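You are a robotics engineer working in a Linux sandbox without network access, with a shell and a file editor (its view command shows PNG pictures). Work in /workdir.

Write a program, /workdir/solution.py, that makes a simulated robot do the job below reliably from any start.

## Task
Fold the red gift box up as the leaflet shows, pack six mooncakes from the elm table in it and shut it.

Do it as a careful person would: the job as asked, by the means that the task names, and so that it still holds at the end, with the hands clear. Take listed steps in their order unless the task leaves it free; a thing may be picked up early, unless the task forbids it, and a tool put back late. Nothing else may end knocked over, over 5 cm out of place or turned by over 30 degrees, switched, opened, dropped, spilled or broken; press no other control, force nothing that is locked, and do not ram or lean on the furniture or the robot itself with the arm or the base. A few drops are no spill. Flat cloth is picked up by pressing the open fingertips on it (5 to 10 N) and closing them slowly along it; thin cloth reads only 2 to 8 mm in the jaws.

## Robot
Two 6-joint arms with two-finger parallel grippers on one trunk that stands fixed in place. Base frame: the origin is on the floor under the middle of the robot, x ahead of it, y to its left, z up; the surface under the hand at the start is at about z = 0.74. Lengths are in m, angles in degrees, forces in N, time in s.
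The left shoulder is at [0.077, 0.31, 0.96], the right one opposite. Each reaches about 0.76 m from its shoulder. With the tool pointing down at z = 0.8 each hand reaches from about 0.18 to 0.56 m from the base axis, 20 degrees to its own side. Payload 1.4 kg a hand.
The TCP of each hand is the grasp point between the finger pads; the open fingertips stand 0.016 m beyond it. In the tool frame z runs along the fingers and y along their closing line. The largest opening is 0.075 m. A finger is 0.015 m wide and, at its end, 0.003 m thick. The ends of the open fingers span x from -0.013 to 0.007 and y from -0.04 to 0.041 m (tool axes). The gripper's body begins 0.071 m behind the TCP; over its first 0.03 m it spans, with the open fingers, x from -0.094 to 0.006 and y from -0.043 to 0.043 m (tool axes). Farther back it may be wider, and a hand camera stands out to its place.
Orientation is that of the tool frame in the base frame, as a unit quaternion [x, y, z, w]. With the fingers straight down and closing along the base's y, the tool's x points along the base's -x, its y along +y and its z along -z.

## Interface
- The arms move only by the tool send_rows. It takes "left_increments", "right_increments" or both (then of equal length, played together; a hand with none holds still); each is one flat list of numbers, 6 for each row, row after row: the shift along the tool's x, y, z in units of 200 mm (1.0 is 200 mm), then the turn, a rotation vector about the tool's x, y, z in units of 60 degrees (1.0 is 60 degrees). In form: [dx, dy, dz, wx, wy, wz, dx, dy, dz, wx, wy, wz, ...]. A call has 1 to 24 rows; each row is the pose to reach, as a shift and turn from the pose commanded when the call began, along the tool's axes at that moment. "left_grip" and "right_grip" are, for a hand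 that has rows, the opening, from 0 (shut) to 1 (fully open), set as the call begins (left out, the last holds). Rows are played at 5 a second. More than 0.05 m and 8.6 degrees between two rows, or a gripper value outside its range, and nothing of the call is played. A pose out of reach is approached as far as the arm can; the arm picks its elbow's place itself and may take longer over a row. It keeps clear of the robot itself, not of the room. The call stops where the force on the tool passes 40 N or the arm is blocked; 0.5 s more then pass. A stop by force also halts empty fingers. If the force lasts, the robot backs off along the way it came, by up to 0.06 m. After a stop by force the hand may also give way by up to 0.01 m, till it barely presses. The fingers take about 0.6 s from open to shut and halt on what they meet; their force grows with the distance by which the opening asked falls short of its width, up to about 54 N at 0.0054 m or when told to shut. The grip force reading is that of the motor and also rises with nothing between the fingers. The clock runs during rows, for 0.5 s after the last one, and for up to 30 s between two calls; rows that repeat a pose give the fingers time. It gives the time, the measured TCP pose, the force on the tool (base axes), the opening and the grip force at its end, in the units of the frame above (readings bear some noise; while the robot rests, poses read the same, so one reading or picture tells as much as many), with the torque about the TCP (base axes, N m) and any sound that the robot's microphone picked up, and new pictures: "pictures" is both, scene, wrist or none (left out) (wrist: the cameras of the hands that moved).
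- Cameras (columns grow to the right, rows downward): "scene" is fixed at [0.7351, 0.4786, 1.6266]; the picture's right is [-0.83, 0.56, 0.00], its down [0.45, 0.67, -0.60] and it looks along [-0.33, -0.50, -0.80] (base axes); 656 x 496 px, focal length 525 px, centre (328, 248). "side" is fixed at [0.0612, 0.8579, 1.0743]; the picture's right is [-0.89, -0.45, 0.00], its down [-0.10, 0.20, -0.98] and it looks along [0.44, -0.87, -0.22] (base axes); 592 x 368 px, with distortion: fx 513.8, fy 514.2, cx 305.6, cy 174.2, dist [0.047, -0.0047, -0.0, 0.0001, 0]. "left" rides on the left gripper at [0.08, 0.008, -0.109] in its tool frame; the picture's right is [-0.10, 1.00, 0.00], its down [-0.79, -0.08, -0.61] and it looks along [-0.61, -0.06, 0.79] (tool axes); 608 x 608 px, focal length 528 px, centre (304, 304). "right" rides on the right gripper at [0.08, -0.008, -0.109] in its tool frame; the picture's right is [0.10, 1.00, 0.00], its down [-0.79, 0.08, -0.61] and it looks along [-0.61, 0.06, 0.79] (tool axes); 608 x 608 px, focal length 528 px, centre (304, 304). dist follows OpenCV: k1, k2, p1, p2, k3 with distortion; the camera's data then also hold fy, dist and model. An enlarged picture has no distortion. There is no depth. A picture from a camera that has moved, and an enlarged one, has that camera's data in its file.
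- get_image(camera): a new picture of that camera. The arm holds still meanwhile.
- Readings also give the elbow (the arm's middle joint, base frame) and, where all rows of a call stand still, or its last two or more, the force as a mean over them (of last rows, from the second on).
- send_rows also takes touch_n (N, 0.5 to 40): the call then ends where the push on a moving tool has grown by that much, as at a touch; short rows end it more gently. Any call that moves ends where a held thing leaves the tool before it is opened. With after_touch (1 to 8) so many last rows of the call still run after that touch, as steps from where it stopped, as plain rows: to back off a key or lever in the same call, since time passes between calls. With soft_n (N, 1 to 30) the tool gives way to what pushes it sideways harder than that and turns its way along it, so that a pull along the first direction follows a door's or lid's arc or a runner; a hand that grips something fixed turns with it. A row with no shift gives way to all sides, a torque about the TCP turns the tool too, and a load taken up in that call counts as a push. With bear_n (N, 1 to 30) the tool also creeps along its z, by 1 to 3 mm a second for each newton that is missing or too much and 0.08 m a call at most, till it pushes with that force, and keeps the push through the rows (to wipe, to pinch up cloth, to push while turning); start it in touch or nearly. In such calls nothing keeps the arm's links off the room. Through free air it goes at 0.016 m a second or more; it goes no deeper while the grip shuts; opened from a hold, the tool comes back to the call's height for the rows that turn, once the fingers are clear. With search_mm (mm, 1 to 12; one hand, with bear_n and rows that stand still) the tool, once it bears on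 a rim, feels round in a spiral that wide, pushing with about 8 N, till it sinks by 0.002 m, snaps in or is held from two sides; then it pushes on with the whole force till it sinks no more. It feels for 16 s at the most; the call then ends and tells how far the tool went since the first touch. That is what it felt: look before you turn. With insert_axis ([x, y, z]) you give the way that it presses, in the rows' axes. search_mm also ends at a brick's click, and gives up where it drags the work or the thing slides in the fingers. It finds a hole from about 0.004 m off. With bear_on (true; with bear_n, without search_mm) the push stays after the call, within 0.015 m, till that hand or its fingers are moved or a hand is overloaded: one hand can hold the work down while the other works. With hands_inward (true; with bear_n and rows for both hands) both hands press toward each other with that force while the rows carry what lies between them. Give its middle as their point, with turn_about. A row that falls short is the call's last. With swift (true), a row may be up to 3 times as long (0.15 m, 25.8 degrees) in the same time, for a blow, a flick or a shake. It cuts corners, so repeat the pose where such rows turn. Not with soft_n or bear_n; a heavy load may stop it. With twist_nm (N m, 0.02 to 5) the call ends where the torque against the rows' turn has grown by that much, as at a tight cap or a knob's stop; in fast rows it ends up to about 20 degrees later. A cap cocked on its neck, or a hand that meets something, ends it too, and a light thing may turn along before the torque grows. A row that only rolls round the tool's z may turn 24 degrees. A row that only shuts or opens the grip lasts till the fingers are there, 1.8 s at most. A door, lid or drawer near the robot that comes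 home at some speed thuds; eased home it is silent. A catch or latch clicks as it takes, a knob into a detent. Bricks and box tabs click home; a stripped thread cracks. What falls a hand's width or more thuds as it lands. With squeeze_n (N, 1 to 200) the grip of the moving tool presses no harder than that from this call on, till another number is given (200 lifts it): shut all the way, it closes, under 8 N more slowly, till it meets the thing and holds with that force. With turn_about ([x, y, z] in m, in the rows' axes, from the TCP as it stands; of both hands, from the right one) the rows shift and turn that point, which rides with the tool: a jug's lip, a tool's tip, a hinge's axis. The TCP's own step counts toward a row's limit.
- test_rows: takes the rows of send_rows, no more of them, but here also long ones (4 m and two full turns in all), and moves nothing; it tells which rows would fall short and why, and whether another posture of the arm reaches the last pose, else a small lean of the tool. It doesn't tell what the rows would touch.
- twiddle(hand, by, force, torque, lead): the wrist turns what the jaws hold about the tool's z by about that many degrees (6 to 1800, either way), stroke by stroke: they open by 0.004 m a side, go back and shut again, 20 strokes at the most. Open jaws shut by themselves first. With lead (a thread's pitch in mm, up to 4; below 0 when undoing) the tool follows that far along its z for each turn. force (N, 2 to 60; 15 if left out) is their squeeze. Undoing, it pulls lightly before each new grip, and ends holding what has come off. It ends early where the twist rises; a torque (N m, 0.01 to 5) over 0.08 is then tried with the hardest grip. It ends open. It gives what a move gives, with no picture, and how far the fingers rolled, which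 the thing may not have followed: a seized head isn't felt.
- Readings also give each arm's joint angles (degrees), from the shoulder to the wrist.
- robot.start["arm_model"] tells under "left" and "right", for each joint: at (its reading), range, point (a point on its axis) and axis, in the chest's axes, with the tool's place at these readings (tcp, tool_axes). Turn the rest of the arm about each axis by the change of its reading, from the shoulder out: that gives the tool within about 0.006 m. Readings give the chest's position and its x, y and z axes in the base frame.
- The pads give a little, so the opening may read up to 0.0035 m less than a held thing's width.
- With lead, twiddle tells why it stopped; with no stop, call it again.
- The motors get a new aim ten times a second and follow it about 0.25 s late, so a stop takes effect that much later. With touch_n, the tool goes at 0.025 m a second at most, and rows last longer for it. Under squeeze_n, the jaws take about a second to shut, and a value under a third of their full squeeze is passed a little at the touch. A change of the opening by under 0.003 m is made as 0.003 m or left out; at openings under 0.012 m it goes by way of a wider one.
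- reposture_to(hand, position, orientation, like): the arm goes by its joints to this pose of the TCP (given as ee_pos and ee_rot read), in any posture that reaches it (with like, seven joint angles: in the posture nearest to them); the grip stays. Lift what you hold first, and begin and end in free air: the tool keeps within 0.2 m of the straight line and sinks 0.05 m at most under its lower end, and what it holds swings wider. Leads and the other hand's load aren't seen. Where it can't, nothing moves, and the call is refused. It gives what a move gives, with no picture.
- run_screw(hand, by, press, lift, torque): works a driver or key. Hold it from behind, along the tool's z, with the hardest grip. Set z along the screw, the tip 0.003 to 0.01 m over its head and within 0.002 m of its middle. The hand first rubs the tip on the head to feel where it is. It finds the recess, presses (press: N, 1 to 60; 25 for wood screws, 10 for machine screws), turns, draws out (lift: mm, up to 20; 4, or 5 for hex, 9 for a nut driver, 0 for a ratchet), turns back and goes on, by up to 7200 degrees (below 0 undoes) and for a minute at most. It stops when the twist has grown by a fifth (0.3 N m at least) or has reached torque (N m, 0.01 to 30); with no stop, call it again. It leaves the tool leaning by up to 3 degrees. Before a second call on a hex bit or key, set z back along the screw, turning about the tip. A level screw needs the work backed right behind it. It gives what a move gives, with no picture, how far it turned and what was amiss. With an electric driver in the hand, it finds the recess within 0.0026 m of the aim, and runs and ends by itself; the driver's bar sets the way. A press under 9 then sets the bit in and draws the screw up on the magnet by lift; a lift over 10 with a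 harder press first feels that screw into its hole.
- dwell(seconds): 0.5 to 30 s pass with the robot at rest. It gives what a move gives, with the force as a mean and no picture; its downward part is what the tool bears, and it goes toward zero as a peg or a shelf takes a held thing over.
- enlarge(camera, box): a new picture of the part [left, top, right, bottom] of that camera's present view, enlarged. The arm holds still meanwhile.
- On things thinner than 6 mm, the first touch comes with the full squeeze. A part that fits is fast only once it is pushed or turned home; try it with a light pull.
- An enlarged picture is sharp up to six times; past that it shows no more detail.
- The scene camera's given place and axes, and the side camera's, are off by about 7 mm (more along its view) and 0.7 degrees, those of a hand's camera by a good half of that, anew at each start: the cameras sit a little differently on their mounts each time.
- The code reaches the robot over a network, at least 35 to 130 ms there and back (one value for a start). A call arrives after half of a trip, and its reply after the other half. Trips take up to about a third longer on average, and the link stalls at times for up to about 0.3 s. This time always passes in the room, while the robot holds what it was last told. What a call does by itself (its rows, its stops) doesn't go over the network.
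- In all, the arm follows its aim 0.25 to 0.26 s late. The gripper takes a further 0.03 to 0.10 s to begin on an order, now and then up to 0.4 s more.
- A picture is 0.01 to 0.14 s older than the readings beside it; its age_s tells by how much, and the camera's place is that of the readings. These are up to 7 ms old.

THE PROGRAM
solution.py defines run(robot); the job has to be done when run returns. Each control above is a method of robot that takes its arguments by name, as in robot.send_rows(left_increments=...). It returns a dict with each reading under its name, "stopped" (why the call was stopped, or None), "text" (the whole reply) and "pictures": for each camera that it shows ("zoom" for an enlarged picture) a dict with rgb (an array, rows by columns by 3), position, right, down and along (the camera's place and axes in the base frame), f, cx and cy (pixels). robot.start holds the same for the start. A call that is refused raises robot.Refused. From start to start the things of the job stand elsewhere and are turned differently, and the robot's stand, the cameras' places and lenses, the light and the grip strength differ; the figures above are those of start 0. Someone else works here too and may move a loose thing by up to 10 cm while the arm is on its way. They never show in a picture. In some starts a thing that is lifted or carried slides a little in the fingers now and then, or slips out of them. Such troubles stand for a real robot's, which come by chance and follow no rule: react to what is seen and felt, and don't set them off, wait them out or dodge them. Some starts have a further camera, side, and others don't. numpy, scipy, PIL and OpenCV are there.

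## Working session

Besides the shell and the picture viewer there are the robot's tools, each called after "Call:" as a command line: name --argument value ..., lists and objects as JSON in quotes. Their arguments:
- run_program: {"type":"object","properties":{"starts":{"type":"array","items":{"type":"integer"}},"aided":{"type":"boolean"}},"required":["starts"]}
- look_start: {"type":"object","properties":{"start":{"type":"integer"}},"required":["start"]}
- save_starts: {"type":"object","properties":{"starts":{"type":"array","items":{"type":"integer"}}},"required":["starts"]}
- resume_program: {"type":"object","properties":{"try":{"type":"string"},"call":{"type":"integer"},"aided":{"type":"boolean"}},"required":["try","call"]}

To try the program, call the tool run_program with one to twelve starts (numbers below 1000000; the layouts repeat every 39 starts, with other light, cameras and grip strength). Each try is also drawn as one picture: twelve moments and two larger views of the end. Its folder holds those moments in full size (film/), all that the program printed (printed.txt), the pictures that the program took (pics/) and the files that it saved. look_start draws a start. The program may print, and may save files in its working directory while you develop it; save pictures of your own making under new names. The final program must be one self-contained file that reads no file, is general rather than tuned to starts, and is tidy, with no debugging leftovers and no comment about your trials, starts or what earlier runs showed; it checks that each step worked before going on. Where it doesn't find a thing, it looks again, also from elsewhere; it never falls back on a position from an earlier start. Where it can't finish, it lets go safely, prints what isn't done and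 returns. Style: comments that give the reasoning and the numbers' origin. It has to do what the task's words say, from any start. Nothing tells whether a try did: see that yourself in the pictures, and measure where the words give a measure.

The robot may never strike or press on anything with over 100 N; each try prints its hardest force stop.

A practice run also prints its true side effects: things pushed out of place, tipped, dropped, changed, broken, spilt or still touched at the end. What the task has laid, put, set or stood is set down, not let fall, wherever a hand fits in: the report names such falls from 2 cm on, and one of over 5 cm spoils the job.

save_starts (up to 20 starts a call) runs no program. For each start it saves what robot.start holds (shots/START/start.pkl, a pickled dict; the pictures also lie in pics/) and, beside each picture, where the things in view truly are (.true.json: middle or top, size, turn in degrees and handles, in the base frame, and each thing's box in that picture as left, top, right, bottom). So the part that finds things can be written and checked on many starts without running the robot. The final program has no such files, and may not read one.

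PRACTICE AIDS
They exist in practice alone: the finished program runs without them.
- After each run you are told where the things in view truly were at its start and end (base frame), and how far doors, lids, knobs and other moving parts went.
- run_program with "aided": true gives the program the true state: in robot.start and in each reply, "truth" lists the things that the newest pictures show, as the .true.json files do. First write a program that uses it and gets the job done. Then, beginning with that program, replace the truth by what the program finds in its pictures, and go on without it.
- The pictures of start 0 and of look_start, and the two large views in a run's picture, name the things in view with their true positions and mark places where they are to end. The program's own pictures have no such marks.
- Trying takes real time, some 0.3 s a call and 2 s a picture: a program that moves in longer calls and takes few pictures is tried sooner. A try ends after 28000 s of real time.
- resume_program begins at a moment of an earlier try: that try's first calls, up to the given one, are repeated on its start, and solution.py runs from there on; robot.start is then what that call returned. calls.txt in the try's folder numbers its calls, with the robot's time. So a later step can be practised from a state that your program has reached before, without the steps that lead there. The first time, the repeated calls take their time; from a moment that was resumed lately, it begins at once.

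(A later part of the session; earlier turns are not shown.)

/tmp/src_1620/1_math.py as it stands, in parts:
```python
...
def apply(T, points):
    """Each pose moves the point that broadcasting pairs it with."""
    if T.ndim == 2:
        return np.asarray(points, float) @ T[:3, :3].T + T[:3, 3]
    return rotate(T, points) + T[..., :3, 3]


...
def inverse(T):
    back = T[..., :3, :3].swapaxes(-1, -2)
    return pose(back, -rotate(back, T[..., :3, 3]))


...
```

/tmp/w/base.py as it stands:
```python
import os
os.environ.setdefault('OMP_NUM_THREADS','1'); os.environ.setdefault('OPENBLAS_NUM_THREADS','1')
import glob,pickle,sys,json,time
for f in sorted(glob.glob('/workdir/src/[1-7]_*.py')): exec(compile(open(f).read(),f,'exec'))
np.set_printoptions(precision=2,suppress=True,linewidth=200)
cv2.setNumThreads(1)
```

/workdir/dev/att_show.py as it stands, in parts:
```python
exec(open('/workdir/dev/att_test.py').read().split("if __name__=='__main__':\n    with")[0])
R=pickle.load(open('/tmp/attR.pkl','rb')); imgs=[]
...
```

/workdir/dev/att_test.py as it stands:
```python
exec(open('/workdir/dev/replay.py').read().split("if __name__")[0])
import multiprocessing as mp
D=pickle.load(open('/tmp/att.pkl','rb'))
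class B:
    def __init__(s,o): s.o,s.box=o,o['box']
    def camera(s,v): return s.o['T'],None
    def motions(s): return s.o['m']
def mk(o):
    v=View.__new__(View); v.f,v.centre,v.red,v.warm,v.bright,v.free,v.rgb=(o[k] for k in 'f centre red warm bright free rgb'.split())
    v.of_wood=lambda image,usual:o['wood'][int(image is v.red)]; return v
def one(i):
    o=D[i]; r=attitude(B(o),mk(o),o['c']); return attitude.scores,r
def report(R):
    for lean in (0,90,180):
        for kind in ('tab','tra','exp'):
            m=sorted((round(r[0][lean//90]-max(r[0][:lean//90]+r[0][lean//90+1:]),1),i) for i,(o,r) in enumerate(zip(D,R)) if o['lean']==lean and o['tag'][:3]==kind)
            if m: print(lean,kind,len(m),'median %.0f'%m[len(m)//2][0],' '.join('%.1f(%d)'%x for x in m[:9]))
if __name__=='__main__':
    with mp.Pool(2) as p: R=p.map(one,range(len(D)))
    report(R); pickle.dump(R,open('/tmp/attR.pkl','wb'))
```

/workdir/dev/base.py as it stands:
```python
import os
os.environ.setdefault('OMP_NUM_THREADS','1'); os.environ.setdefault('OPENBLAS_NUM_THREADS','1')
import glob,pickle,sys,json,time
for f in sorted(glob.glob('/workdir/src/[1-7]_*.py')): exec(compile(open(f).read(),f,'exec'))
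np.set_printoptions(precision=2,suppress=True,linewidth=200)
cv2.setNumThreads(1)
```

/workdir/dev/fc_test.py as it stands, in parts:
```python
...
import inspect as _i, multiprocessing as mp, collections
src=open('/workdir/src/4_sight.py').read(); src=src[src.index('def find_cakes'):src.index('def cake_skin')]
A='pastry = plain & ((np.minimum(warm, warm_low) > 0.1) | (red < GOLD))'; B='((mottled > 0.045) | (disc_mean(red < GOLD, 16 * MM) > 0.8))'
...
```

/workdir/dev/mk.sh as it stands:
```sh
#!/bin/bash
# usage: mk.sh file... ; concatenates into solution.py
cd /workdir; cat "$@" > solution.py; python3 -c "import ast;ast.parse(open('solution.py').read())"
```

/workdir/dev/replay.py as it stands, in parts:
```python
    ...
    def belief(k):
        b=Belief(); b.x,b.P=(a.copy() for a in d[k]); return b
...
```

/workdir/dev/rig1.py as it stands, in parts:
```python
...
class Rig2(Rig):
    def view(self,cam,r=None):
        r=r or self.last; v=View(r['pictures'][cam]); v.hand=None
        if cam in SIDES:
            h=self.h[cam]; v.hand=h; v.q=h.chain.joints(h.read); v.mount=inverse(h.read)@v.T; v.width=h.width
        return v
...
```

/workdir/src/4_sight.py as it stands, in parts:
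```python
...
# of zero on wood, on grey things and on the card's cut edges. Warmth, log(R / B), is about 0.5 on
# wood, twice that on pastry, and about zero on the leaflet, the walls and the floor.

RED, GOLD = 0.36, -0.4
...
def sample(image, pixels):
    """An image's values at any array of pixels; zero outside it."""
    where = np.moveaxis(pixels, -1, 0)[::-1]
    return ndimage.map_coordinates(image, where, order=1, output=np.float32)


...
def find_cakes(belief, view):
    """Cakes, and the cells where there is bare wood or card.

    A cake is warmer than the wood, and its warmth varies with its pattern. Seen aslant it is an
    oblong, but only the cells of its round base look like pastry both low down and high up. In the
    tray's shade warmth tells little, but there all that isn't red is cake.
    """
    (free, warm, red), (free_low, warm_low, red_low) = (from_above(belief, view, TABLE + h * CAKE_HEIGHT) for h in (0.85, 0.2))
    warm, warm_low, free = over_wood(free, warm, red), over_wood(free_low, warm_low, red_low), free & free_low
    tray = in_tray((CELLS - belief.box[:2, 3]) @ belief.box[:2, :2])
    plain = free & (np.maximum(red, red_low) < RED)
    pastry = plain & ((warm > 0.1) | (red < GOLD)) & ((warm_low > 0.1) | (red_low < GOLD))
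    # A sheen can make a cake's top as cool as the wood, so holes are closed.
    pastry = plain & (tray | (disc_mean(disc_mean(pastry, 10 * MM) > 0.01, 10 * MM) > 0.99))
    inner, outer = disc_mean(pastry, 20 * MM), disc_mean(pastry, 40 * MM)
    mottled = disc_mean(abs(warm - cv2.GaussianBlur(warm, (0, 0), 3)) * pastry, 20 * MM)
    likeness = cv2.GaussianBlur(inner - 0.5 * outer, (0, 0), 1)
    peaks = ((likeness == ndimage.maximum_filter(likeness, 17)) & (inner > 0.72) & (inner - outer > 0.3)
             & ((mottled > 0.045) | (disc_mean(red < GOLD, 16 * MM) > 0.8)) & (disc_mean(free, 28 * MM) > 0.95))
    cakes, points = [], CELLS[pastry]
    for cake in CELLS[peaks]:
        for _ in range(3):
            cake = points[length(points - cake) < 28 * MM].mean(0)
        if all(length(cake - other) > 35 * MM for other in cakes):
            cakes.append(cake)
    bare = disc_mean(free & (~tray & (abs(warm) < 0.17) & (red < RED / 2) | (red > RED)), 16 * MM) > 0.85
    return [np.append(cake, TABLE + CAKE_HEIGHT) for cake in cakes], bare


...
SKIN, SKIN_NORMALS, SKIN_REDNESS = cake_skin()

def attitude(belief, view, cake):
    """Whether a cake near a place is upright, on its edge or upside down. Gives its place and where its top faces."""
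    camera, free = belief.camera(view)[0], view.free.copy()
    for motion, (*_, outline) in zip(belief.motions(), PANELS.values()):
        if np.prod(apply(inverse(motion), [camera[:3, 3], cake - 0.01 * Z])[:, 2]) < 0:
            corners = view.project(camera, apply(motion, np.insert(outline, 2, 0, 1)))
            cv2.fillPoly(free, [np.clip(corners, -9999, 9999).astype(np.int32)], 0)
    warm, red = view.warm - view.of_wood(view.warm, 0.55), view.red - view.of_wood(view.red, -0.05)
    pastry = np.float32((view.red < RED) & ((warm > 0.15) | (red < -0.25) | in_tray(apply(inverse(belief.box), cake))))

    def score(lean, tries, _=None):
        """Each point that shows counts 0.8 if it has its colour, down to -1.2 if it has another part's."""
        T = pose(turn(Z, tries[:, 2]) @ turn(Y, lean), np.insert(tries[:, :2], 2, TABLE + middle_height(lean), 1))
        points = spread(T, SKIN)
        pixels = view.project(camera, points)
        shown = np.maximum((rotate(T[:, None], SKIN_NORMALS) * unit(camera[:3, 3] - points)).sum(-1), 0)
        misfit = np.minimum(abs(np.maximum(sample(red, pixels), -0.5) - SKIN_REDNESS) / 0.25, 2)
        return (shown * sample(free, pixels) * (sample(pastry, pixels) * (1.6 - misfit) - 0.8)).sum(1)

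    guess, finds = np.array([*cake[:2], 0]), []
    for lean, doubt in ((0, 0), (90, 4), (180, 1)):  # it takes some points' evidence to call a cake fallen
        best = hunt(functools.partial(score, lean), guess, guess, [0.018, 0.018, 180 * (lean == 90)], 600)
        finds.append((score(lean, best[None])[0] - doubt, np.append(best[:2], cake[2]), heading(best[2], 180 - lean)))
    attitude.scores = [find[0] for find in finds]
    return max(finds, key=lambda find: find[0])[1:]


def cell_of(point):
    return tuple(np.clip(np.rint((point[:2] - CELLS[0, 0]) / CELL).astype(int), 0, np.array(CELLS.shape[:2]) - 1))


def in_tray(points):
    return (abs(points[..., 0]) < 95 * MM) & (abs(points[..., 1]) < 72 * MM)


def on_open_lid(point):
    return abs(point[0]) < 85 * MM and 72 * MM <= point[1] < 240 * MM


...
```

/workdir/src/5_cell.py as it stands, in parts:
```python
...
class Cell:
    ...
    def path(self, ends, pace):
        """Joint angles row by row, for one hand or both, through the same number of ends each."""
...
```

View /workdir/view/a.png

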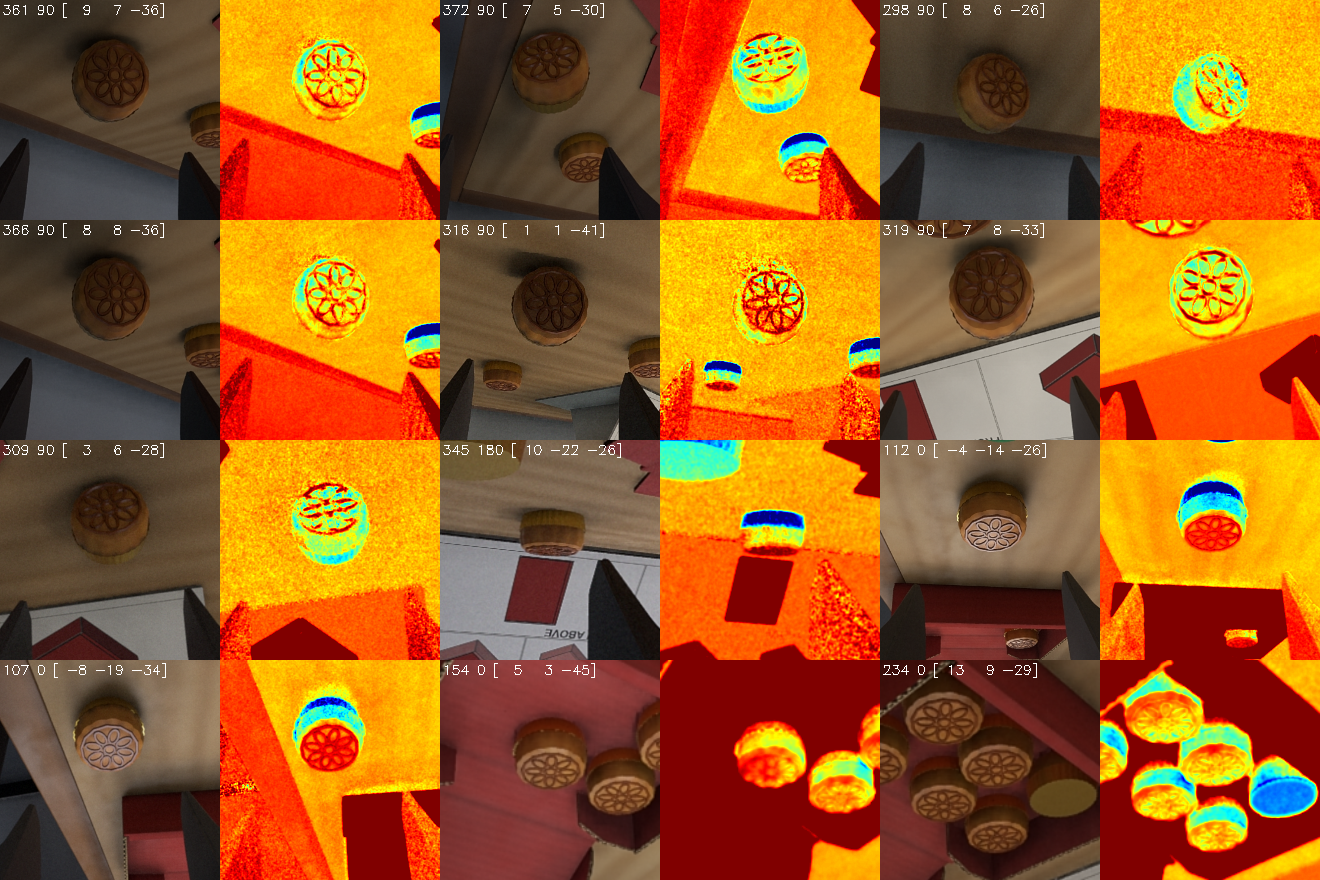

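```bash
cd /workdir; cat > /tmp/q.py <<'E'
exec(open('/workdir/dev/att_test.py').read().split("if __name__=='__main__':\n    with")[0])
src=open('/workdir/src/4_sight.py').read(); src=src[src.index('def attitude'):src.index('def cell_of')]
A="return (shown * sample(free, pixels) * (sample(pastry, pixels) * (1.6 - misfit) - 0.8)).sum(1)"
V={'cup2':src.replace(A,"return (shown * sample(free, pixels) * (sample(pastry, pixels) * (1.6 - misfit * (1 + (SKIN_REDNESS < GOLD))) - 0.8)).sum(1)"),
   'cup2b':src.replace(A,"return (shown * sample(free, pixels) * (1 + 1.5 * (SKIN_REDNESS < GOLD) * (abs(SKIN_NORMALS[:, 2]) < .5)) * (sample(pastry, pixels) * (1.6 - misfit) - 0.8)).sum(1)"),
   'top':src.replace("/ 0.25, 2)","/ (0.25 + 0.25 * (SKIN_NORMALS[:, 2] > .5)), 2)"),
   }
V['top+cup']=V['cup2'].replace("/ 0.25, 2)","/ (0.25 + 0.25 * (SKIN_NORMALS[:, 2] > .5)), 2)")
D[345]['lean']=0
for k,s in V.items():
    exec(s)
    with mp.Pool(2) as p: R=p.map(one,range(len(D)))
    print(k); report(R)
E
time python3 /tmp/q.py
```

```text
cup2
0 tab 129 median 28 12.1(82) 12.2(112) 13.7(107) 13.8(37) 16.2(69) 16.4(10) 16.6(55) 17.0(23) 17.4(127)
0 tra 155 median 16 -17.3(264) -10.0(266) -9.9(284) -8.0(295) -7.2(253) -5.3(228) -5.3(285) -4.5(268) -1.9(155)
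0 exp 31 median 29 17.3(368) 18.8(308) 22.3(313) 22.8(354) 24.0(325) 24.2(371) 25.9(369) 26.2(312) 26.3(330)
90 tab 7 median 17 4.7(1) 8.5(6) 13.1(0) 16.8(4) 28.1(5) 36.1(3) 38.3(2)
90 exp 38 median 11 -5.0(372) 0.8(361) 1.3(316) 1.6(309) 2.1(366) 2.2(310) 2.7(298) 4.1(319) 4.3(329)
180 tab 1 median 12 12.5(7)
180 tra 5 median 8 2.1(282) 6.7(224) 7.5(287) 8.3(231) 13.6(293)
180 exp 11 median 15 5.1(301) 5.5(302) 12.8(350) 13.0(333) 15.2(349) 15.4(334) 17.4(343) 17.7(348) 18.7(344)
cup2b
0 tab 129 median 50 25.2(112) 28.4(107) 31.7(10) 32.5(23) 32.7(118) 33.3(106) 33.4(69) 33.8(82) 34.4(37)
0 tra 155 median 25 -9.0(234) -5.1(264) -2.5(154) -2.0(155) -1.9(294) -1.8(272) -1.6(266) -1.2(253) -1.0(196)
0 exp 31 median 50 36.3(308) 38.5(321) 38.8(368) 39.3(313) 42.3(371) 43.2(367) 45.8(354) 46.3(369) 46.7(307)
90 tab 7 median 26 15.5(1) 19.9(0) 21.3(4) 26.2(6) 34.3(5) 51.9(2) 52.2(3)
90 exp 38 median 24 -0.5(339) -0.2(341) 0.4(298) 0.4(338) 3.5(372) 4.0(361) 4.7(342) 5.6(366) 7.5(340)
180 tab 1 median 18 17.5(7)
180 tra 5 median 12 2.1(224) 2.4(231) 11.5(293) 15.4(287) 15.7(282)
180 exp 11 median 15 8.4(301) 9.9(302) 14.6(349) 14.8(333) 15.3(334) 15.4(335) 15.5(348) 15.7(303) 18.8(343)
top
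0 tab 129 median 30 10.9(112) 12.2(107) 16.7(69) 17.9(10) 18.2(23) 20.6(127) 21.0(37) 21.0(82) 21.8(55)
0 tra 155 median 18 -0.3(154) 1.7(196) 1.8(272) 1.9(234) 2.2(210) 2.3(253) 2.5(264) 2.7(220) 3.3(163)
0 exp 31 median 31 24.0(368) 25.2(308) 25.9(345) 26.4(307) 26.6(325) 26.8(321) 27.4(312) 27.6(354) 28.7(374)
90 tab 7 median 11 0.7(1) 6.7(6) 8.1(0) 11.4(4) 18.9(3) 20.6(5) 22.0(2)
90 exp 38 median 9 -5.9(372) 0.2(309) 1.0(298) 1.3(310) 2.7(361) 3.1(362) 3.7(366) 3.9(363) 4.4(319)
180 tab 1 median 11 10.6(7)
180 tra 5 median 7 5.0(231) 6.1(224) 6.6(282) 15.0(287) 16.1(293)
180 exp 11 median 18 6.9(301) 8.2(302) 14.6(333) 16.2(334) 17.6(349) 17.9(350) 18.6(348) 19.4(343) 19.6(344)
top+cup
0 tab 129 median 27 13.1(112) 15.3(107) 16.0(10) 17.7(82) 17.9(37) 18.6(69) 19.3(127) 19.8(31) 21.2(55)
0 tra 155 median 16 -22.2(264) -16.2(284) -15.7(266) -14.7(295) -13.6(285) -11.7(253) -9.2(268) -6.8(155) -6.8(163)
0 exp 31 median 29 23.2(325) 23.5(345) 23.9(354) 24.6(312) 24.7(368) 24.9(308) 25.6(307) 25.6(357) 26.3(330)
90 tab 7 median 15 0.9(1) 3.6(6) 3.8(0) 15.0(5) 16.8(4) 21.0(3) 22.1(2)
90 exp 38 median 8 -8.3(372) -1.3(309) -1.2(310) 0.2(362) 0.3(359) 0.4(363) 0.6(360) 2.0(328) 2.7(324)
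180 tab 1 median 12 12.5(7)
180 tra 5 median 4 -5.7(282) 2.5(224) 3.5(231) 5.1(287) 13.6(293)
180 exp 11 median 15 5.1(301) 5.5(302) 8.6(350) 13.0(333) 15.2(349) 15.4(334) 17.4(343) 17.7(348) 18.7(344)
real	2m31.543s
user	4m6.150s
sys	0m51.618s
```

```bash
cd /workdir; cat > /tmp/q.py <<'E'
exec(open('/workdir/dev/att_test.py').read().split("if __name__=='__main__':\n    with")[0])
src=open('/workdir/src/4_sight.py').read(); src=src[src.index('def attitude'):src.index('def cell_of')]
A="return (shown * sample(free, pixels) * (sample(pastry, pixels) * (1.6 - misfit) - 0.8)).sum(1)"
V={'nogold':src.replace(A,"return (shown * sample(free, pixels) * (sample(pastry, pixels) * (1.6 - misfit) - 0.8 - 2 * (lean == 0 and not in_tray(apply(inverse(belief.box), cake))) * (SKIN_REDNESS < GOLD) * (sample(red, pixels) > -0.3))).sum(1)"),
   }
D[345]['lean']=0
D=[o for o in D if o['tag'][:3]!='tra']
for k,s in V.items():
    exec(s)
    with mp.Pool(2) as p: R=p.map(one,range(len(D)))
    print(k); report(R)
E
time python3 /tmp/q.py
```

```text
nogold
0 tab 129 median 27 6.6(107) 6.6(112) 9.6(10) 10.0(106) 10.4(82) 12.1(37) 12.1(69) 12.2(23) 13.4(31)
0 exp 31 median 28 16.7(208) 18.6(153) 18.9(148) 23.6(165) 24.0(194) 24.1(211) 24.2(147) 24.2(170) 24.5(209)
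90 tab 7 median 27 11.4(4) 12.1(0) 20.6(5) 26.6(1) 27.0(6) 34.2(3) 34.9(2)
90 exp 38 median 22 5.9(179) 7.7(177) 8.6(191) 8.7(176) 9.3(192) 9.6(146) 9.7(180) 10.6(181) 11.1(178)
180 tab 1 median 11 10.6(7)
180 exp 11 median 18 6.9(141) 8.2(142) 14.6(173) 16.2(174) 17.6(189) 17.9(190) 18.6(188) 19.4(183) 19.6(184)
real	0m20.348s
user	0m38.458s
sys	0m0.346s
```

```bash
cd /workdir; cat > /tmp/q.py <<'E'
exec(open('/workdir/dev/att_test.py').read().split("if __name__=='__main__':\n    with")[0])
src=open('/workdir/src/4_sight.py').read(); src=src[src.index('def attitude'):src.index('def cell_of')]
A="return (shown * sample(free, pixels) * (sample(pastry, pixels) * (1.6 - misfit) - 0.8)).sum(1)"
V={'cup0':src.replace(A,"return (shown * (1 + 1.5 * (lean == 0) * (SKIN_REDNESS < GOLD)) * sample(free, pixels) * (sample(pastry, pixels) * (1.6 - misfit) - 0.8)).sum(1)"),
   'pm':src.replace(A,"return (shown * sample(free, pixels) * (sample(pastry, pixels) * (1.6 - misfit) - 0.8 + 1.5 * (lean == 0) * (SKIN_REDNESS < GOLD) * np.clip((-0.35 - sample(red, pixels)) / 0.1, -1, 0.3))).sum(1)"),
   }
D[345]['lean']=0
D=[o for o in D if o['tag'][:3]!='tra']
for k,s in V.items():
    exec(s)
    with mp.Pool(2) as p: R=p.map(one,range(len(D)))
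    print(k); report(R); print(sorted(round(r[0][1]-r[0][0],1) for o,r in zip(D,R) if o['lean']==90)[:8])
E
time python3 /tmp/q.py
```

```text
cup0
0 tab 129 median 36 16.4(106) 16.5(107) 17.6(82) 19.5(10) 20.0(37) 20.9(69) 21.1(112) 21.3(30) 21.6(31)
0 exp 31 median 36 18.2(208) 20.1(148) 20.5(153) 24.4(211) 28.1(158) 28.4(209) 29.5(194) 32.3(165) 34.0(170)
90 tab 7 median 21 11.4(4) 12.1(0) 17.3(1) 20.6(5) 21.0(6) 34.2(3) 34.9(2)
90 exp 38 median 19 5.9(179) 6.9(212) 7.7(177) 8.6(138) 8.6(191) 8.7(176) 9.3(192) 9.6(146) 9.7(180)
180 tab 1 median 11 10.6(7)
180 exp 11 median 18 6.9(141) 8.2(142) 12.7(190) 14.6(173) 16.2(174) 17.6(189) 18.6(188) 19.4(183) 19.6(184)
[np.float64(6.9), np.float64(8.6), np.float64(11.2), np.float64(13.8), np.float64(14.4), np.float64(16.7), np.float64(16.7), np.float64(16.8)]
pm
0 tab 129 median 31 10.8(107) 11.8(106) 12.1(112) 13.2(10) 13.5(82) 14.7(37) 15.2(69) 16.3(23) 16.8(127)
0 exp 31 median 31 17.2(208) 19.3(148) 20.0(153) 24.1(211) 25.7(209) 26.0(158) 26.0(194) 27.2(165) 27.8(147)
90 tab 7 median 21 11.4(4) 12.1(0) 20.6(1) 20.6(5) 23.2(6) 34.2(3) 34.9(2)
90 exp 38 median 20 5.9(179) 7.7(177) 8.6(191) 8.7(176) 9.3(192) 9.4(212) 9.6(146) 9.7(180) 10.6(181)
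180 tab 1 median 11 10.6(7)
180 exp 11 median 18 6.9(141) 8.2(142) 14.6(173) 16.2(174) 17.6(189) 17.9(190) 18.6(188) 19.4(183) 19.6(184)
[np.float64(9.4), np.float64(15.2), np.float64(16.2), np.float64(17.3), np.float64(18.7), np.float64(18.7), np.float64(18.9), np.float64(19.9)]
real	0m37.445s
user	1m11.865s
sys	0m0.361s
```

```bash
cd /workdir; python3 - <<'E'
import sys; sys.path.insert(0,'/workdir/dev'); from ed import *
sub(4,"""    pastry = np.float32((view.red < RED) & ((warm > 0.15) | (red < -0.25) | in_tray(apply(inverse(belief.box), cake))))
""","""    place = apply(inverse(belief.box), cake)
    pastry = np.float32((view.red < RED) & ((warm > 0.15) | (red < -0.25) | in_tray(place)))
    # An upright cake shows its cup to any camera, and that counts most, unless the card's red light spoils its colour.
    cup = (SKIN_REDNESS < GOLD) * (not in_tray(place) and not on_open_lid(place))
""",1)
sub(4,"""        return (shown * sample(free, pixels) * (sample(pastry, pixels) * (1.6 - misfit) - 0.8)).sum(1)
""","""        weights = shown * sample(free, pixels) * (1 + 1.5 * cup * (lean == 0))
        return (weights * (sample(pastry, pixels) * (1.6 - misfit) - 0.8)).sum(1)
""",1)
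sub(4,"""# wood, twice that on pastry, and about zero on the leaflet, the walls and the floor.
""","""# wood, twice that on pastry, and about zero on the leaflet, the walls and the floor. The gold cups
# that the cakes sit in have a redness of about -0.6.
""",1)
sub(4,"""    A cake is warmer than the wood, and its warmth varies with its pattern. Seen aslant it is an
    oblong, but only the cells of its round base look like pastry both low down and high up. In the
    tray's shade warmth tells little, but there all that isn't red is cake.
""","""    A cake is warmer than the wood, and its warmth varies with its pattern; upside down it is plain
    gold. Seen aslant it is an oblong, but only the cells of its round base look like cake both low
    down and high up. In the tray's shade warmth tells little, but there all that isn't red is cake.
""",1)
E
python3 dev/att_test.py; sed -n '/    def seek_cakes/,/    def calibrate/p' src/5_cell.py; sed -n '/^class ShutLid/,/^class Drag/p' src/6_steps.py
```

```text
0 tab 129 median 36 16.4(106) 16.5(107) 17.6(82) 19.5(10) 20.0(37) 20.9(69) 21.1(112) 21.3(30) 21.6(31)
0 tra 155 median 19 1.8(154) 4.0(234) 5.4(265) 6.2(163) 7.3(210) 7.4(196) 7.5(253) 7.6(272) 7.7(179)
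0 exp 30 median 36 18.2(368) 20.1(308) 20.5(313) 24.4(371) 28.1(318) 28.4(369) 29.5(354) 32.3(325) 34.0(330)
90 tab 7 median 21 11.4(4) 12.1(0) 17.3(1) 20.6(5) 21.0(6) 34.2(3) 34.9(2)
90 exp 38 median 19 5.9(339) 6.9(372) 7.7(337) 8.6(298) 8.6(351) 8.7(336) 9.3(352) 9.6(306) 9.7(340)
180 tab 1 median 11 10.6(7)
180 tra 5 median 12 5.0(231) 6.1(224) 12.3(282) 15.2(287) 16.1(293)
180 exp 12 median 18 -51.6(345) 6.9(301) 8.2(302) 12.7(350) 14.6(333) 16.2(334) 17.6(349) 18.6(348) 19.4(343)
    def seek_cakes(self):
        """While a cake is missing, look at the table part by part; an arm at its lookout hides what is below it."""
        room, choice = self.room, 5 * self.goes["search"]
        self.goes["search"] += 1
        for x, side in itertools.product((room.edge + 0.09, 0.56), SIDES[::-1]):
            if not room.missing:
                break
            sign = self.hands[side].sign
            target = np.array([x, sign * 0.28, TABLE])
            keys = self.roomiest(side, [self.gaze(side, target - 0.27 * heading(sign * azimuth, tilt), target, sign * roll)
                                        for azimuth, tilt, roll in grid((0, 30, 60, 90, 120), (35, 20), (0, 45, 90))])
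            if keys:
                self.travel({other(side): self.lookouts(other(side))[0], side: keys[choice % len(keys)]})
                for camera in (side, "scene"):
                    room.notice(self.belief, self.belief.admit(self.picture(camera)))

    def glance(self, side, load=0.0):
        """From close by, correct the hand's place against the box, and notice if someone has moved it.

        A load (given by its radius) hides some edges. It is carried over the tray's walls, which stand
        firm, so then most of the other edges have to fit; loose panels may stand some degrees off.
        """
        belief = self.belief
        belief.loosen(0.002, 0.5)
        for _ in range(2):
            view = belief.admit(self.picture(side))
            if load:
                view.mask(belief.camera(view)[0], (belief.box @ self.tip(side))[None, :3, 3], [load + 0.006])
            seen, due = belief.adjust(view, 0.012)
            if seen >= (0.7 * due if load else 0.35 * due - 4):
                return
            self.wait(SETTLING)
            self.hands[side].anchor()
        raise Trouble("the box isn't where it was")

    def calibrate(self):
class ShutLid(Task):
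    """The left hand lays one finger's face on the flap and the other's tip on the lid, and turns both down.

    So pushed the flap stands well past square, and its edge passes inside the front wall. Before
    that, this hand bears on the front wall's outer edge so that the right one can't push the box away.
    """

    sides = ("left",)
    grid = [SLANTS[:5], FLIPS]
    together = [(np.s_[1:2], np.s_[:12]), (np.s_[2:6], np.s_[11:12]), (np.s_[5:6], np.s_[12:15]), (np.s_[6:14], np.s_[15:17])]
    place = FoldFlap.place
    SPAN, PACE = 54, (0.008, 6, 6)

    def __init__(self, cell):
        super().__init__(cell)
        self.helper = PushLid(cell)

    def keys(self, slant, flip):
        def key(gap, force, angle=19, span=self.SPAN, short=0, up=0):
            """The inner fingertip on the lid, and the outer one so many degrees below the lid's plane."""
            inner = outside("lid", 138 - self.SPAN / np.cos(np.radians(19)) + short, shut_by(gap)) + (0, up)
            across = span * heading(angle - gap)[:2]
            jaws = beak("front", (inner - across) * [-1, 1], across, force, slant, flip,
                        shut_by(gap, 70 if short > 10 else 90 + max(angle, 0)))
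            # On the wide lid the whole corner of a slanted finger tells.
            return jaws.but(corner_rise(slant) * Z, at=jaws.width / 2 * np.sign(jaws.T[1, 1]) * Y)

        # At a gap of 10 degrees the flap's edge is inside while the outer fingertip is still above the
        # rim. There the jaws open, since that finger would jam in the box or drag the flap out again.
        seat, ready = beak("front", (76, 36), (7, 7.5), (0, -8), slant, flip), key(21, (0, 0), short=36, up=60)
        return [seat.slack([0, -0.012, 0.04]), seat, seat.slack([0, -0.04, 0.004], 0.022), ready.but(-0.05 * Y), ready,
                key(21, (0, -3), short=36), key(22, (2, -3), short=14),
                key(23, (7, -4)), key(16, (7, -4), 18), key(10.5, (7, -4), 16), key(9.5, (2, -4), 15),
                key(8, (0, -4), 9, 75, 1), key(5, (0, -7), 2, 75, 1), key(1, (0, -8), -4, 75, 1), key(1, (0, 0), -4, 75, 1, 60)]

    def cost(self, slant, flip):
        return abs(slant) / 300

    def do(self, way, aid):
        cell, left = self.cell, self.keys(*way.how)
        cell.travel({"left": left[0], "right": self.helper.keys(*aid.how)[0].but(width=0)})
        cell.glance("left")
        right = self.helper.keys(*aid.how)
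        cell.do("left", left[1].slack(back=0.006), left[1].slack(-0.002 * Z), left[1], pace=SLOW)
        cell.do("right", right[1])
        for part in (right[2:7], right[7:12]):
            cell.both({"right": part, "left": [left[1].but(force=left[1].force - key.force * Y) for key in part]},
                      (0.012, 6, 6))
            cell.wait(4)
        cell.belief.expect({"back": 88, "lid": 60})
        cell.do("left", left[1].slack(), left[1].slack(back=0.022), *left[2:4])
        cell.do("left", left[4], grip=left[4].width, hold=1)
        cell.hands["left"].anchor()
        cell.glance("left")
        cell.do("left", left[5], pace=SLOW)
        cell.do("right", *right[12:15])
        cell.hands["right"].anchor()
        cell.do("right", right[15])
        cell.both({"left": left[6:7], "right": right[15:16]}, self.PACE)

        def tuck(key, extra):
            cell.both({"left": [key.but(force=key.force + extra * Y)],
                       "right": [right[16].but(force=right[16].force - extra * Y)]}, self.PACE, hold=1)
            return key.T[2, 3] - cell.tip("left")[2, 3]

        for extra in (0, 2, 4):
            sag = np.clip(tuck(left[7], extra), 0, 0.008)
            tuck(left[8].but(sag * Z), extra)
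            # If the flap has landed on the rim, it holds the hand some 9 mm too high.
            if tuck(left[9].but(sag * Z), extra) - sag > -0.005:
                break
        else:
            raise Trouble("the flap doesn't go in")
        cell.belief.expect({"back": 86, "lid": 92, "flap": 87})
        eased = right[16].but(force=right[16].force / 4)
        cell.both({"left": [left[10].but(sag * Z)], "right": [eased]}, self.PACE)
        cell.do("left", left[11].but(sag * Z), *left[12:14], pace=self.PACE, grip=JAWS)
        cell.wait(3)
        cell.both({"left": [left[13].slack(), left[14]], "right": right[17:]}, STEADY)


class PressLid(Task):
    """Press the lid home near its front edge."""

    grid = [(0, 15, 30), AZIMUTHS]

    def keys(self, tilt, azimuth):
        key = pressing([0, -0.042, 0.045], tilt, azimuth, 0, 0, 10, touch=LID)
        return [key.slack(0.06 * Z), key.slack(0.004 * Z), key]

    def cost(self, tilt, azimuth):
        return tilt / 200

    def do(self, way, aid):
        cell, keys = self.cell, self.approach(way, aid)
        cell.do(way.side, *keys[1:], pace=(0.008, 6, 4))
        cell.belief.expect({"back": 86, "lid": 95, "flap": 85})
        cell.wait(4)
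        height = cell.tip(way.side)[2, 3] - corner_rise(way.how[0])
        cell.do(way.side, *keys[1::-1])
        # Pressed home, the lid is level with the walls' tops at 0.042 or a little below them.
        if height > 0.047:
            raise Trouble("something keeps the lid from shutting")
        cell.pressed = True


# ------------------------------------------------------------------------------------------------
# Moving the box to where the wrists can reach round it. The box frame stays put during a move.

def moved(key, motion, share, **changes):
    part = blend(on_table(0, 0, 0), shift(TABLE * Z) @ motion, share)
    part = shift(-TABLE * Z) @ part
    return key.but(T=part @ key.T, floor=part, **changes)


class Drag(Task):
```

```bash
cd /workdir; python3 dev/seg.py 131_start208 Wrong 0 0 8 200 2>/dev/null | head; sed -n '/^## == spoil/,$p' runs/131_start147/calls.log | sed -n 52,66p | cut -c1-200; grep -n "def pinch" -B1 -A26 src/5_cell.py
```

```text
208 Wrong@20 0.84 right (40, 150) (-35, 120, (74.98362134797006)) [ 414. -252.]->[ 502. -260.] 
   21 l[206 -137 241] w75.0 F[-1 0 0] g0 r[-117 215 82] w68.0 F[-1 0 0] g0 B(-4,-4,0) 
   23 r[-176 262 9] w68.0 F[0 -1 0] g0 B(-4,-4,0) 
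   24 r[-175 262 7] w0.0 F[1 1 0] g11 B(-4,-4,0) 
   25 r[-177 262 7] w24.0 F[0 0 1] g0 B(-4,-4,0) 
   26 r[-142 245 49] w24.0 F[-1 0 0] g0 B(-4,-4,0) 
   27 r[-19 306 241] w74.6 F[-1 0 0] g0 B(-4,-4,0) 
     look@30 t=63 v3 0.8s B(0.381,0.033,153)  | err(4,5,0.2)   cakes 8+0
57 134 l[23] [ -87. -241.   69.] w43.5 F[-3. -1. -1.] g7 B(4,6,-0)   
58 136 l[6] [ -90. -244.   25.] w43.5 F[ 0. -1. -0.] g7 B(4,6,-0)   
59 137 l[3] [ -92. -244.   27.] w53.7 F[-0. -0. -0.] g0 B(4,6,-0)   
60 138 l[4] [ -91. -243.   75.] w53.7 F[-1. -0. -1.] g0 B(4,6,-0)   
61 141 l[11] [ 264. -167.  238.] w74.5 F[-1. -0.  0.] g0 B(4,6,-0)   
62 141 enlarge  
63 141 get_image {'camera': 'left'} 
64 141 get_image {'camera': 'right'} 
##   look@64 t=141 v3 0.7s B(0.408,-0.023,150)  | err(-4,-6,0.4)   cakes 6+0
## Wrong@64 0.72 left (40, (164.97656583044588)) (50, 120, (100.00235192157547)) [606. 133.]->[455. 240.] [real 154 cpu 30]
65 148 l[11] [ -53. -242.   88.] w67.5 F[-3. -1.  0.] g0 B(4,6,-0)   
66 148 get_image {'camera': 'left'} 
##     attitude [0.0, 0.0, 1.0] [  8.4   6.1 -32.2] truth (array([11.2,  1.2]), 0.763, 80)
67 151 l[10] [-118. -231.   16.] w67.5 F[-0.  0.  1.] g0 B(4,6,-0)   
68 158 l[9] [-119. -230.   14.] w0.0 F[0. 1. 0.] g8 B(4,6,-0)   
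246-
247:    def pinch(self, side, key, thickness=CARD, squeeze=FULL_SQUEEZE):
248-        self.do(side, key, pace=CREEP, grip=0, squeeze_n=squeeze, hold=3 if squeeze == FULL_SQUEEZE else 8)
249-        self.check_grip(side, thickness)
250-
251-    def check_grip(self, side, thickness=CARD):
252-        """The pads give, so a held thing reads somewhat thinner than it is."""
253-        if not max(0.3 * thickness, thickness - 0.009) < self.hands[side].width < thickness + 0.005:
254-            raise Trouble(f"the {side} jaws don't hold what they should")
255-
256-    def let_go(self, side, key, width=0.026):
257-        self.do(side, key.slack(), grip=width, squeeze_n=FULL_SQUEEZE, hold=2)
258-        self.do(side, key.slack(back=0.05))
259-
260-    # -- Through free air
261-
262-    def route(self, side, key):
263-        """Rows to a key: straight by the joints where that is clear, else over the top or by the lookout."""
264-        hand, here, rival = self.hands[side], self.tip(side), self.standing(other(side))
265-        width, box = max(hand.width, key.width), self.belief.box
266-        best = -np.inf, None
267-        for cost, height, aside in sorted((h + 0.15 * a, h, a) for h in (0, 0.08, 0.13, 0.19, 0.25) for a in (0, 1)):
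268-            if best[0] > 0.8 - cost - 0.01:
269-                break
270-            stops = [Key(T).but(Z * (height - T[2, 3])) if height > T[2, 3] else None for T in (here, key.T)]
271-            stops = [stop for stop in (stops[0], aside and self.lookouts(side)[0], stops[1], key) if stop]
272-            ends = self.commands(side, stops)
273-            if not np.isfinite(ends[-1]).all():
```

```bash
cd /workdir; cat dev/b.sh; cat dev/mock.py | head -70; (timeout 400 python3 dev/mock.py 16 2 2>&1 | tail -12 | cut -c1-400); sed -n '80,140p' dev/harness.py
```

```text
#!/bin/bash
# dev build: b.sh LIMIT [python assignments...]   e.g. b.sh 3000 'CHEAT=1' 'RESUME="/workdir/runs/x/cp/50.pkl"' 'STOP=lambda s,d:d.steps>=2'
cd /workdir; { echo "LIMIT=$1; CHEAT=0; LENIENT=0; RESUME=None; STOP=None; AFTER_RESUME=None"; shift; for a in "$@"; do echo "$a"; done; } > /tmp/limit.py
dev/mk.sh src/[1-7]_*.py /tmp/limit.py dev/dog.py dev/harness.py
# kinematic dry run: python3 dev/mock.py 3 5 7 [-v]
exec(open('/workdir/dev/base.py').read())
VERB='-v' in sys.argv
class Fake:
    class Refused(Exception): pass
    def __init__(s,n):
        s.start=pickle.load(open(f'/workdir/shots/{n}/start.pkl','rb'))
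        s.T={k:pose(Rotation.from_quat(s.start[k+'_ee_rot']).as_matrix(),s.start[k+'_ee_pos']) for k in SIDES}
        s.w={k:.075 for k in SIDES}; s.t=0; s.calls=0; s.pics=0
        s.things=[t for f in glob.glob(f'/workdir/shots/{n}/pics/*.true.json') for t in json.load(open(f))['things']]
    def reply(s):
        r={'stopped':None,'time':s.t}
        for k in SIDES:
            r[k+'_ee_pos']=s.T[k][:3,3].tolist(); r[k+'_ee_rot']=Rotation.from_matrix(s.T[k][:3,:3]).as_quat().tolist(); r[k+'_width']=s.w[k]; r[k+'_grasp_force']=5.0; r[k+'_joint angles']=s.start[k+'_joint angles']
        s.calls+=1
        if s.calls>3000: raise SystemExit('too many calls')
        return r
    def send_rows(s,**a):
        ns=set()
        for k in SIDES:
            if k+'_grip' in a:
                assert k+'_increments' in a, 'grip without rows'
                assert 0<=a[k+'_grip']<=1
                s.w[k]=a[k+'_grip']*.075
            if k+'_increments' in a:
                R=np.reshape(a[k+'_increments'],(-1,6)); ns.add(len(R)); assert 1<=len(R)<=24 and np.isfinite(R).all()
                Ts=pose(Rotation.from_rotvec(R[:,3:]*np.radians(60)).as_matrix(),R[:,:3]*.2)
                st=inverse(np.concatenate([[np.eye(4)],Ts[:-1]]))@Ts
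                d,an=length(st[:,:3,3]).max(),np.degrees(length(rotvec(st))).max()
                if d>.05 or an>8.6: print('   !!! ROW LIMIT',d,an)
                s.T[k]=s.T[k]@Ts[-1]
        assert len(ns)==1
        s.t+=ns.pop()*.2+.6
        return s.reply()
    def dwell(s,seconds): s.t+=seconds; return s.reply()
def m_cal(c):
    r=c.robot; b=next(t for t in r.things if t['name']=='red gift box')
    c.belief.box=on_table(*b['centre'][:2],b['yaw'])
    views=[c.belief.admit(View(r.start['pictures'][n],c.hands,n)) for n in ('scene',*SIDES)]
    c.room.survey(c.belief,views)
    for t in r.things:
        if t['name']=='mooncake':
            p=np.array([*t['centre'][:2],TABLE+CAKE_HEIGHT])
            if all(length(p-o)>.02 for o in c.room.loose): c.room.loose.append(p)
    print('box',b['centre'][:2],b['yaw']%360,'edge %.2f end %.2f'%(c.room.edge,c.room.end),'leaflet x %.2f'%c.room.leaflet[:,0].min(),len(c.room.loose),'cakes')
    m_look(c)
def m_look(c,*a,**k):
    lookouts = {side: c.lookouts(side) for side in sorted(SIDES, key=lambda side: -c.tip(side)[2, 3])}
    c.travel({side: keys[0] for side, keys in lookouts.items()}); c.robot.pics+=3
def m_glance(c,side,*a,**k): c.robot.pics+=1
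Cell.calibrate,Cell.look,Cell.glance=m_cal,m_look,m_glance
Cell.check_grip=lambda *a,**k:None
Cell.picture=lambda c,n:None
_admit=Belief.admit
Belief.admit=lambda b,v: v and _admit(b,v)
Room.notice=lambda r,b,v:list(r.loose)
Belief.discover=lambda b,v:1
_lk=RollFront.lock
def lk(s,*a): _lk(s,*a); s.cell.clicks=2
RollFront.lock=lk
_both=Cell.both
def both(c,keys,*a,**k):
    _both(c,keys,*a,**k)
    for side in keys:
        q=c.joints(side,Batch(keys[side][-1:],c.belief.folds),c.belief.box)[0][0]
        c.robot.true=getattr(c.robot,'true',{}); c.robot.true[side]=(c.robot.T[side].copy(),q); c.hands[side].q=q
Cell.both=both
_upd=Hand.update
def cls(c):
    for s in c.__subclasses__(): yield s; yield from cls(s)
    cake, up = self.inspect(way, aid)
               ~~~~~~~~~~~~^^^^^^^^^^
  File "/workdir/src/6_steps.py", line 996, in inspect
    place, up = attitude(cell.belief, view, cake)
                ~~~~~~~~^^^^^^^^^^^^^^^^^^^^^^^^^
  File "/workdir/src/4_sight.py", line 532, in attitude
    camera, free = belief.camera(view)[0], view.free.copy()
                   ~~~~~~~~~~~~~^^^^^^
  File "/workdir/src/4_sight.py", line 230, in camera
    if view.hand:
       ^^^^^^^^^
AttributeError: 'NoneType' object has no attribute 'hand'
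        else:
            say('  %s@%d t=%.0f v%d %.1fs'%(name,Dv.n,Dv.t,nv,time.process_time()-t),'B(%.3f,%.3f,%.0f)'%(*c.belief.box[:2,3],yaw_of(c.belief.box)%360),fs(Dv.now if Dv.box is not None else c.belief.folds),'|',text,'VISION FAIL' if bad or err else '', 'cakes %d+%d'%(len(c.room.loose),len(c.room.packed)))
            if CHEAT and (bad or err) and Dv.box is not None:
                c.belief.box=Dv.box; c.belief.expect(fresh); err=None; res=None
            if not err: checkpoint(c)
        if err: raise err
        return res
    setattr(Cell,name,g)
for _n in ('look','glance','calibrate'): watched(_n)
def _subs(c):
    for s in c.__subclasses__(): yield s; yield from _subs(s)
def _wrapdo(C):
    f=C.__dict__['do']
    def do(s,way,aid):
        Dv.task=s.name; w=way
        if STOP and STOP(s,Dv): say('STOP before',s.name); raise SystemExit
        Dv.steps+=1
        say('%s@%d'%(sn(s.name),Dv.n),'%.2f'%getattr(s,'planned',9),w.side,w.how,aid.how if aid else '',('-> (%.2f,%.2f,%.0f)'%(*s.goal[:2,3],yaw_of(s.goal)%360)) if hasattr(s,'goal') else '%s->%s'%((way.task.cake[:2]*1000).round(),(apply(s.cell.belief.box,aid.task.top)[:2]*1000).round()) if isinstance(s,MoveCake) else '','[real %.0f cpu %.0f]'%(time.time()-Dv.t0,time.process_time()))
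        try: return f(s,way,aid)
        except Trouble as e: say('  TROUBLE@%d'%Dv.n,str(e)[:160],'in',[fr.name+':%d'%fr.lineno for fr in traceback.extract_tb(e.__traceback__)][1:4]); raise
    C.do=do
def _wrapplan(C):
    f=C.__dict__['plan']
    def plan(s,box,*a,**k):
        r=f(s,box,*a,**k)
        if np.allclose(box,s.cell.belief.box): s.planned=r[0]
        return r
    C.plan=plan
for _C in [Task]+list(_subs(Task)):
    if 'do' in _C.__dict__: _wrapdo(_C)
    if 'plan' in _C.__dict__: _wrapplan(_C)
_init=Cell.__init__
def cinit(c,robot):
    if not RESUME:
        Dv.start={k:v for k,v in robot.start.items() if k not in ('pictures','truth','text')}; Dv.scene=robot.start['pictures']['scene']; take_truth(robot.start)
        return _init(c,robot)
    def far(f):
        hs=pickle.load(open(f,'rb'))['hands']; return sum(length(hs[s]['read'][:3,3]-robot.start[s+'_ee_pos']) for s in SIDES)
    cp=pickle.load(open(min(__import__('glob').glob('/workdir/runs/%s*/cp/*.pkl'%RESUME[0] if RESUME[1] is None else '/workdir/runs/%s*/cp/%s.pkl'%RESUME),key=far),'rb')); Dv.n,Dv.start,Dv.scene,Dv.now=cp['n'],cp['start'],cp['scene'],cp['now']; start=cp['start']; c.robot=robot
    chest=pose(np.transpose(start["chest axes"]),start["chest position"])
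    c.hands={s:Hand(s,Chain(start["arm_model"][s],chest),start) for s in SIDES}
    for s in SIDES: vars(c.hands[s]).update(cp['hands'][s])
    c.belief,c.room=Belief(),Room(); c.belief.x,c.belief.P=cp['x'],cp['P']; vars(c.belief).update(cp.get('belief',{})); vars(c.room).update(cp['room']); vars(c).update(cp['rest']); c.scene=View(cp['scene'],c.hands,'scene')
    Cell.calibrate=lambda c:None
    if AFTER_RESUME: AFTER_RESUME(c)
Cell.__init__=cinit
_run=run
def run(robot):
    try: _run(robot); say('END')
    except SystemExit: pass
    except Exception: say(traceback.format_exc()); raise
    finally: say('[sim %.0f calls %d real %.0f cpu %.0f rss %d]'%(Dv.t,Dv.n,time.time()-Dv.t0,time.process_time(),__import__('resource').getrusage(0).ru_maxrss//1024))
```

```bash
cd /workdir; sed -i 's/^Belief.discover=lambda b,v:1/Belief.discover=lambda b,v:1\nattitude=lambda b,v,c:(c,Z)/' dev/mock.py; grep -n "pressed" src/*.py; (timeout 500 python3 dev/mock.py 16 3 2>&1 | tail -12 | cut -c1-700)
```

```text
src/5_cell.py:116:        self.clicks, self.pressed, self.goes, self.tried = 0, False, collections.Counter(), collections.Counter()
src/6_steps.py:252:    """Pinch a side from above and lay it over onto the floor; pressed down, the table takes the reaction.
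src/6_steps.py:687:        cell.pressed = True
src/7_main.py:37:        return PressLid(cell) if opening > 4 or not cell.pressed else None
== 16 box [0.449, 0.01] 182.0 edge 0.26 end -0.43 leaflet x 0.64 6 cakes
   Drag RaiseSides Carry sN sF Carry beN beF feN feF CreaseRim RollFront LiftLid Carry wF:0.4 Carry wN Carry flap c1 c2 c3 c4 c5 MoveCake c6 ShutLid PressLid
   sim 824 s, 343 calls, 126 pics, cpu 49
== 3 box [0.36, -0.035] 192.0 edge 0.15 end -0.54 leaflet x 0.52 6 cakes
   Drag RaiseSides sN sF Carry beN beF feN feF Carry CreaseRim RollFront LiftLid Carry wF:0.4 Carry wN flap c1 c2 c3 c4 c5 c6 ShutLid PressLid
   sim 794 s, 322 calls, 119 pics, cpu 41
```

```bash
cd /workdir; dev/b.sh 1500 "$(cat dev/exp_fall.py)"; python3 -c "import ast;ast.parse(open('solution.py').read())"
```

```text
(no output)
```

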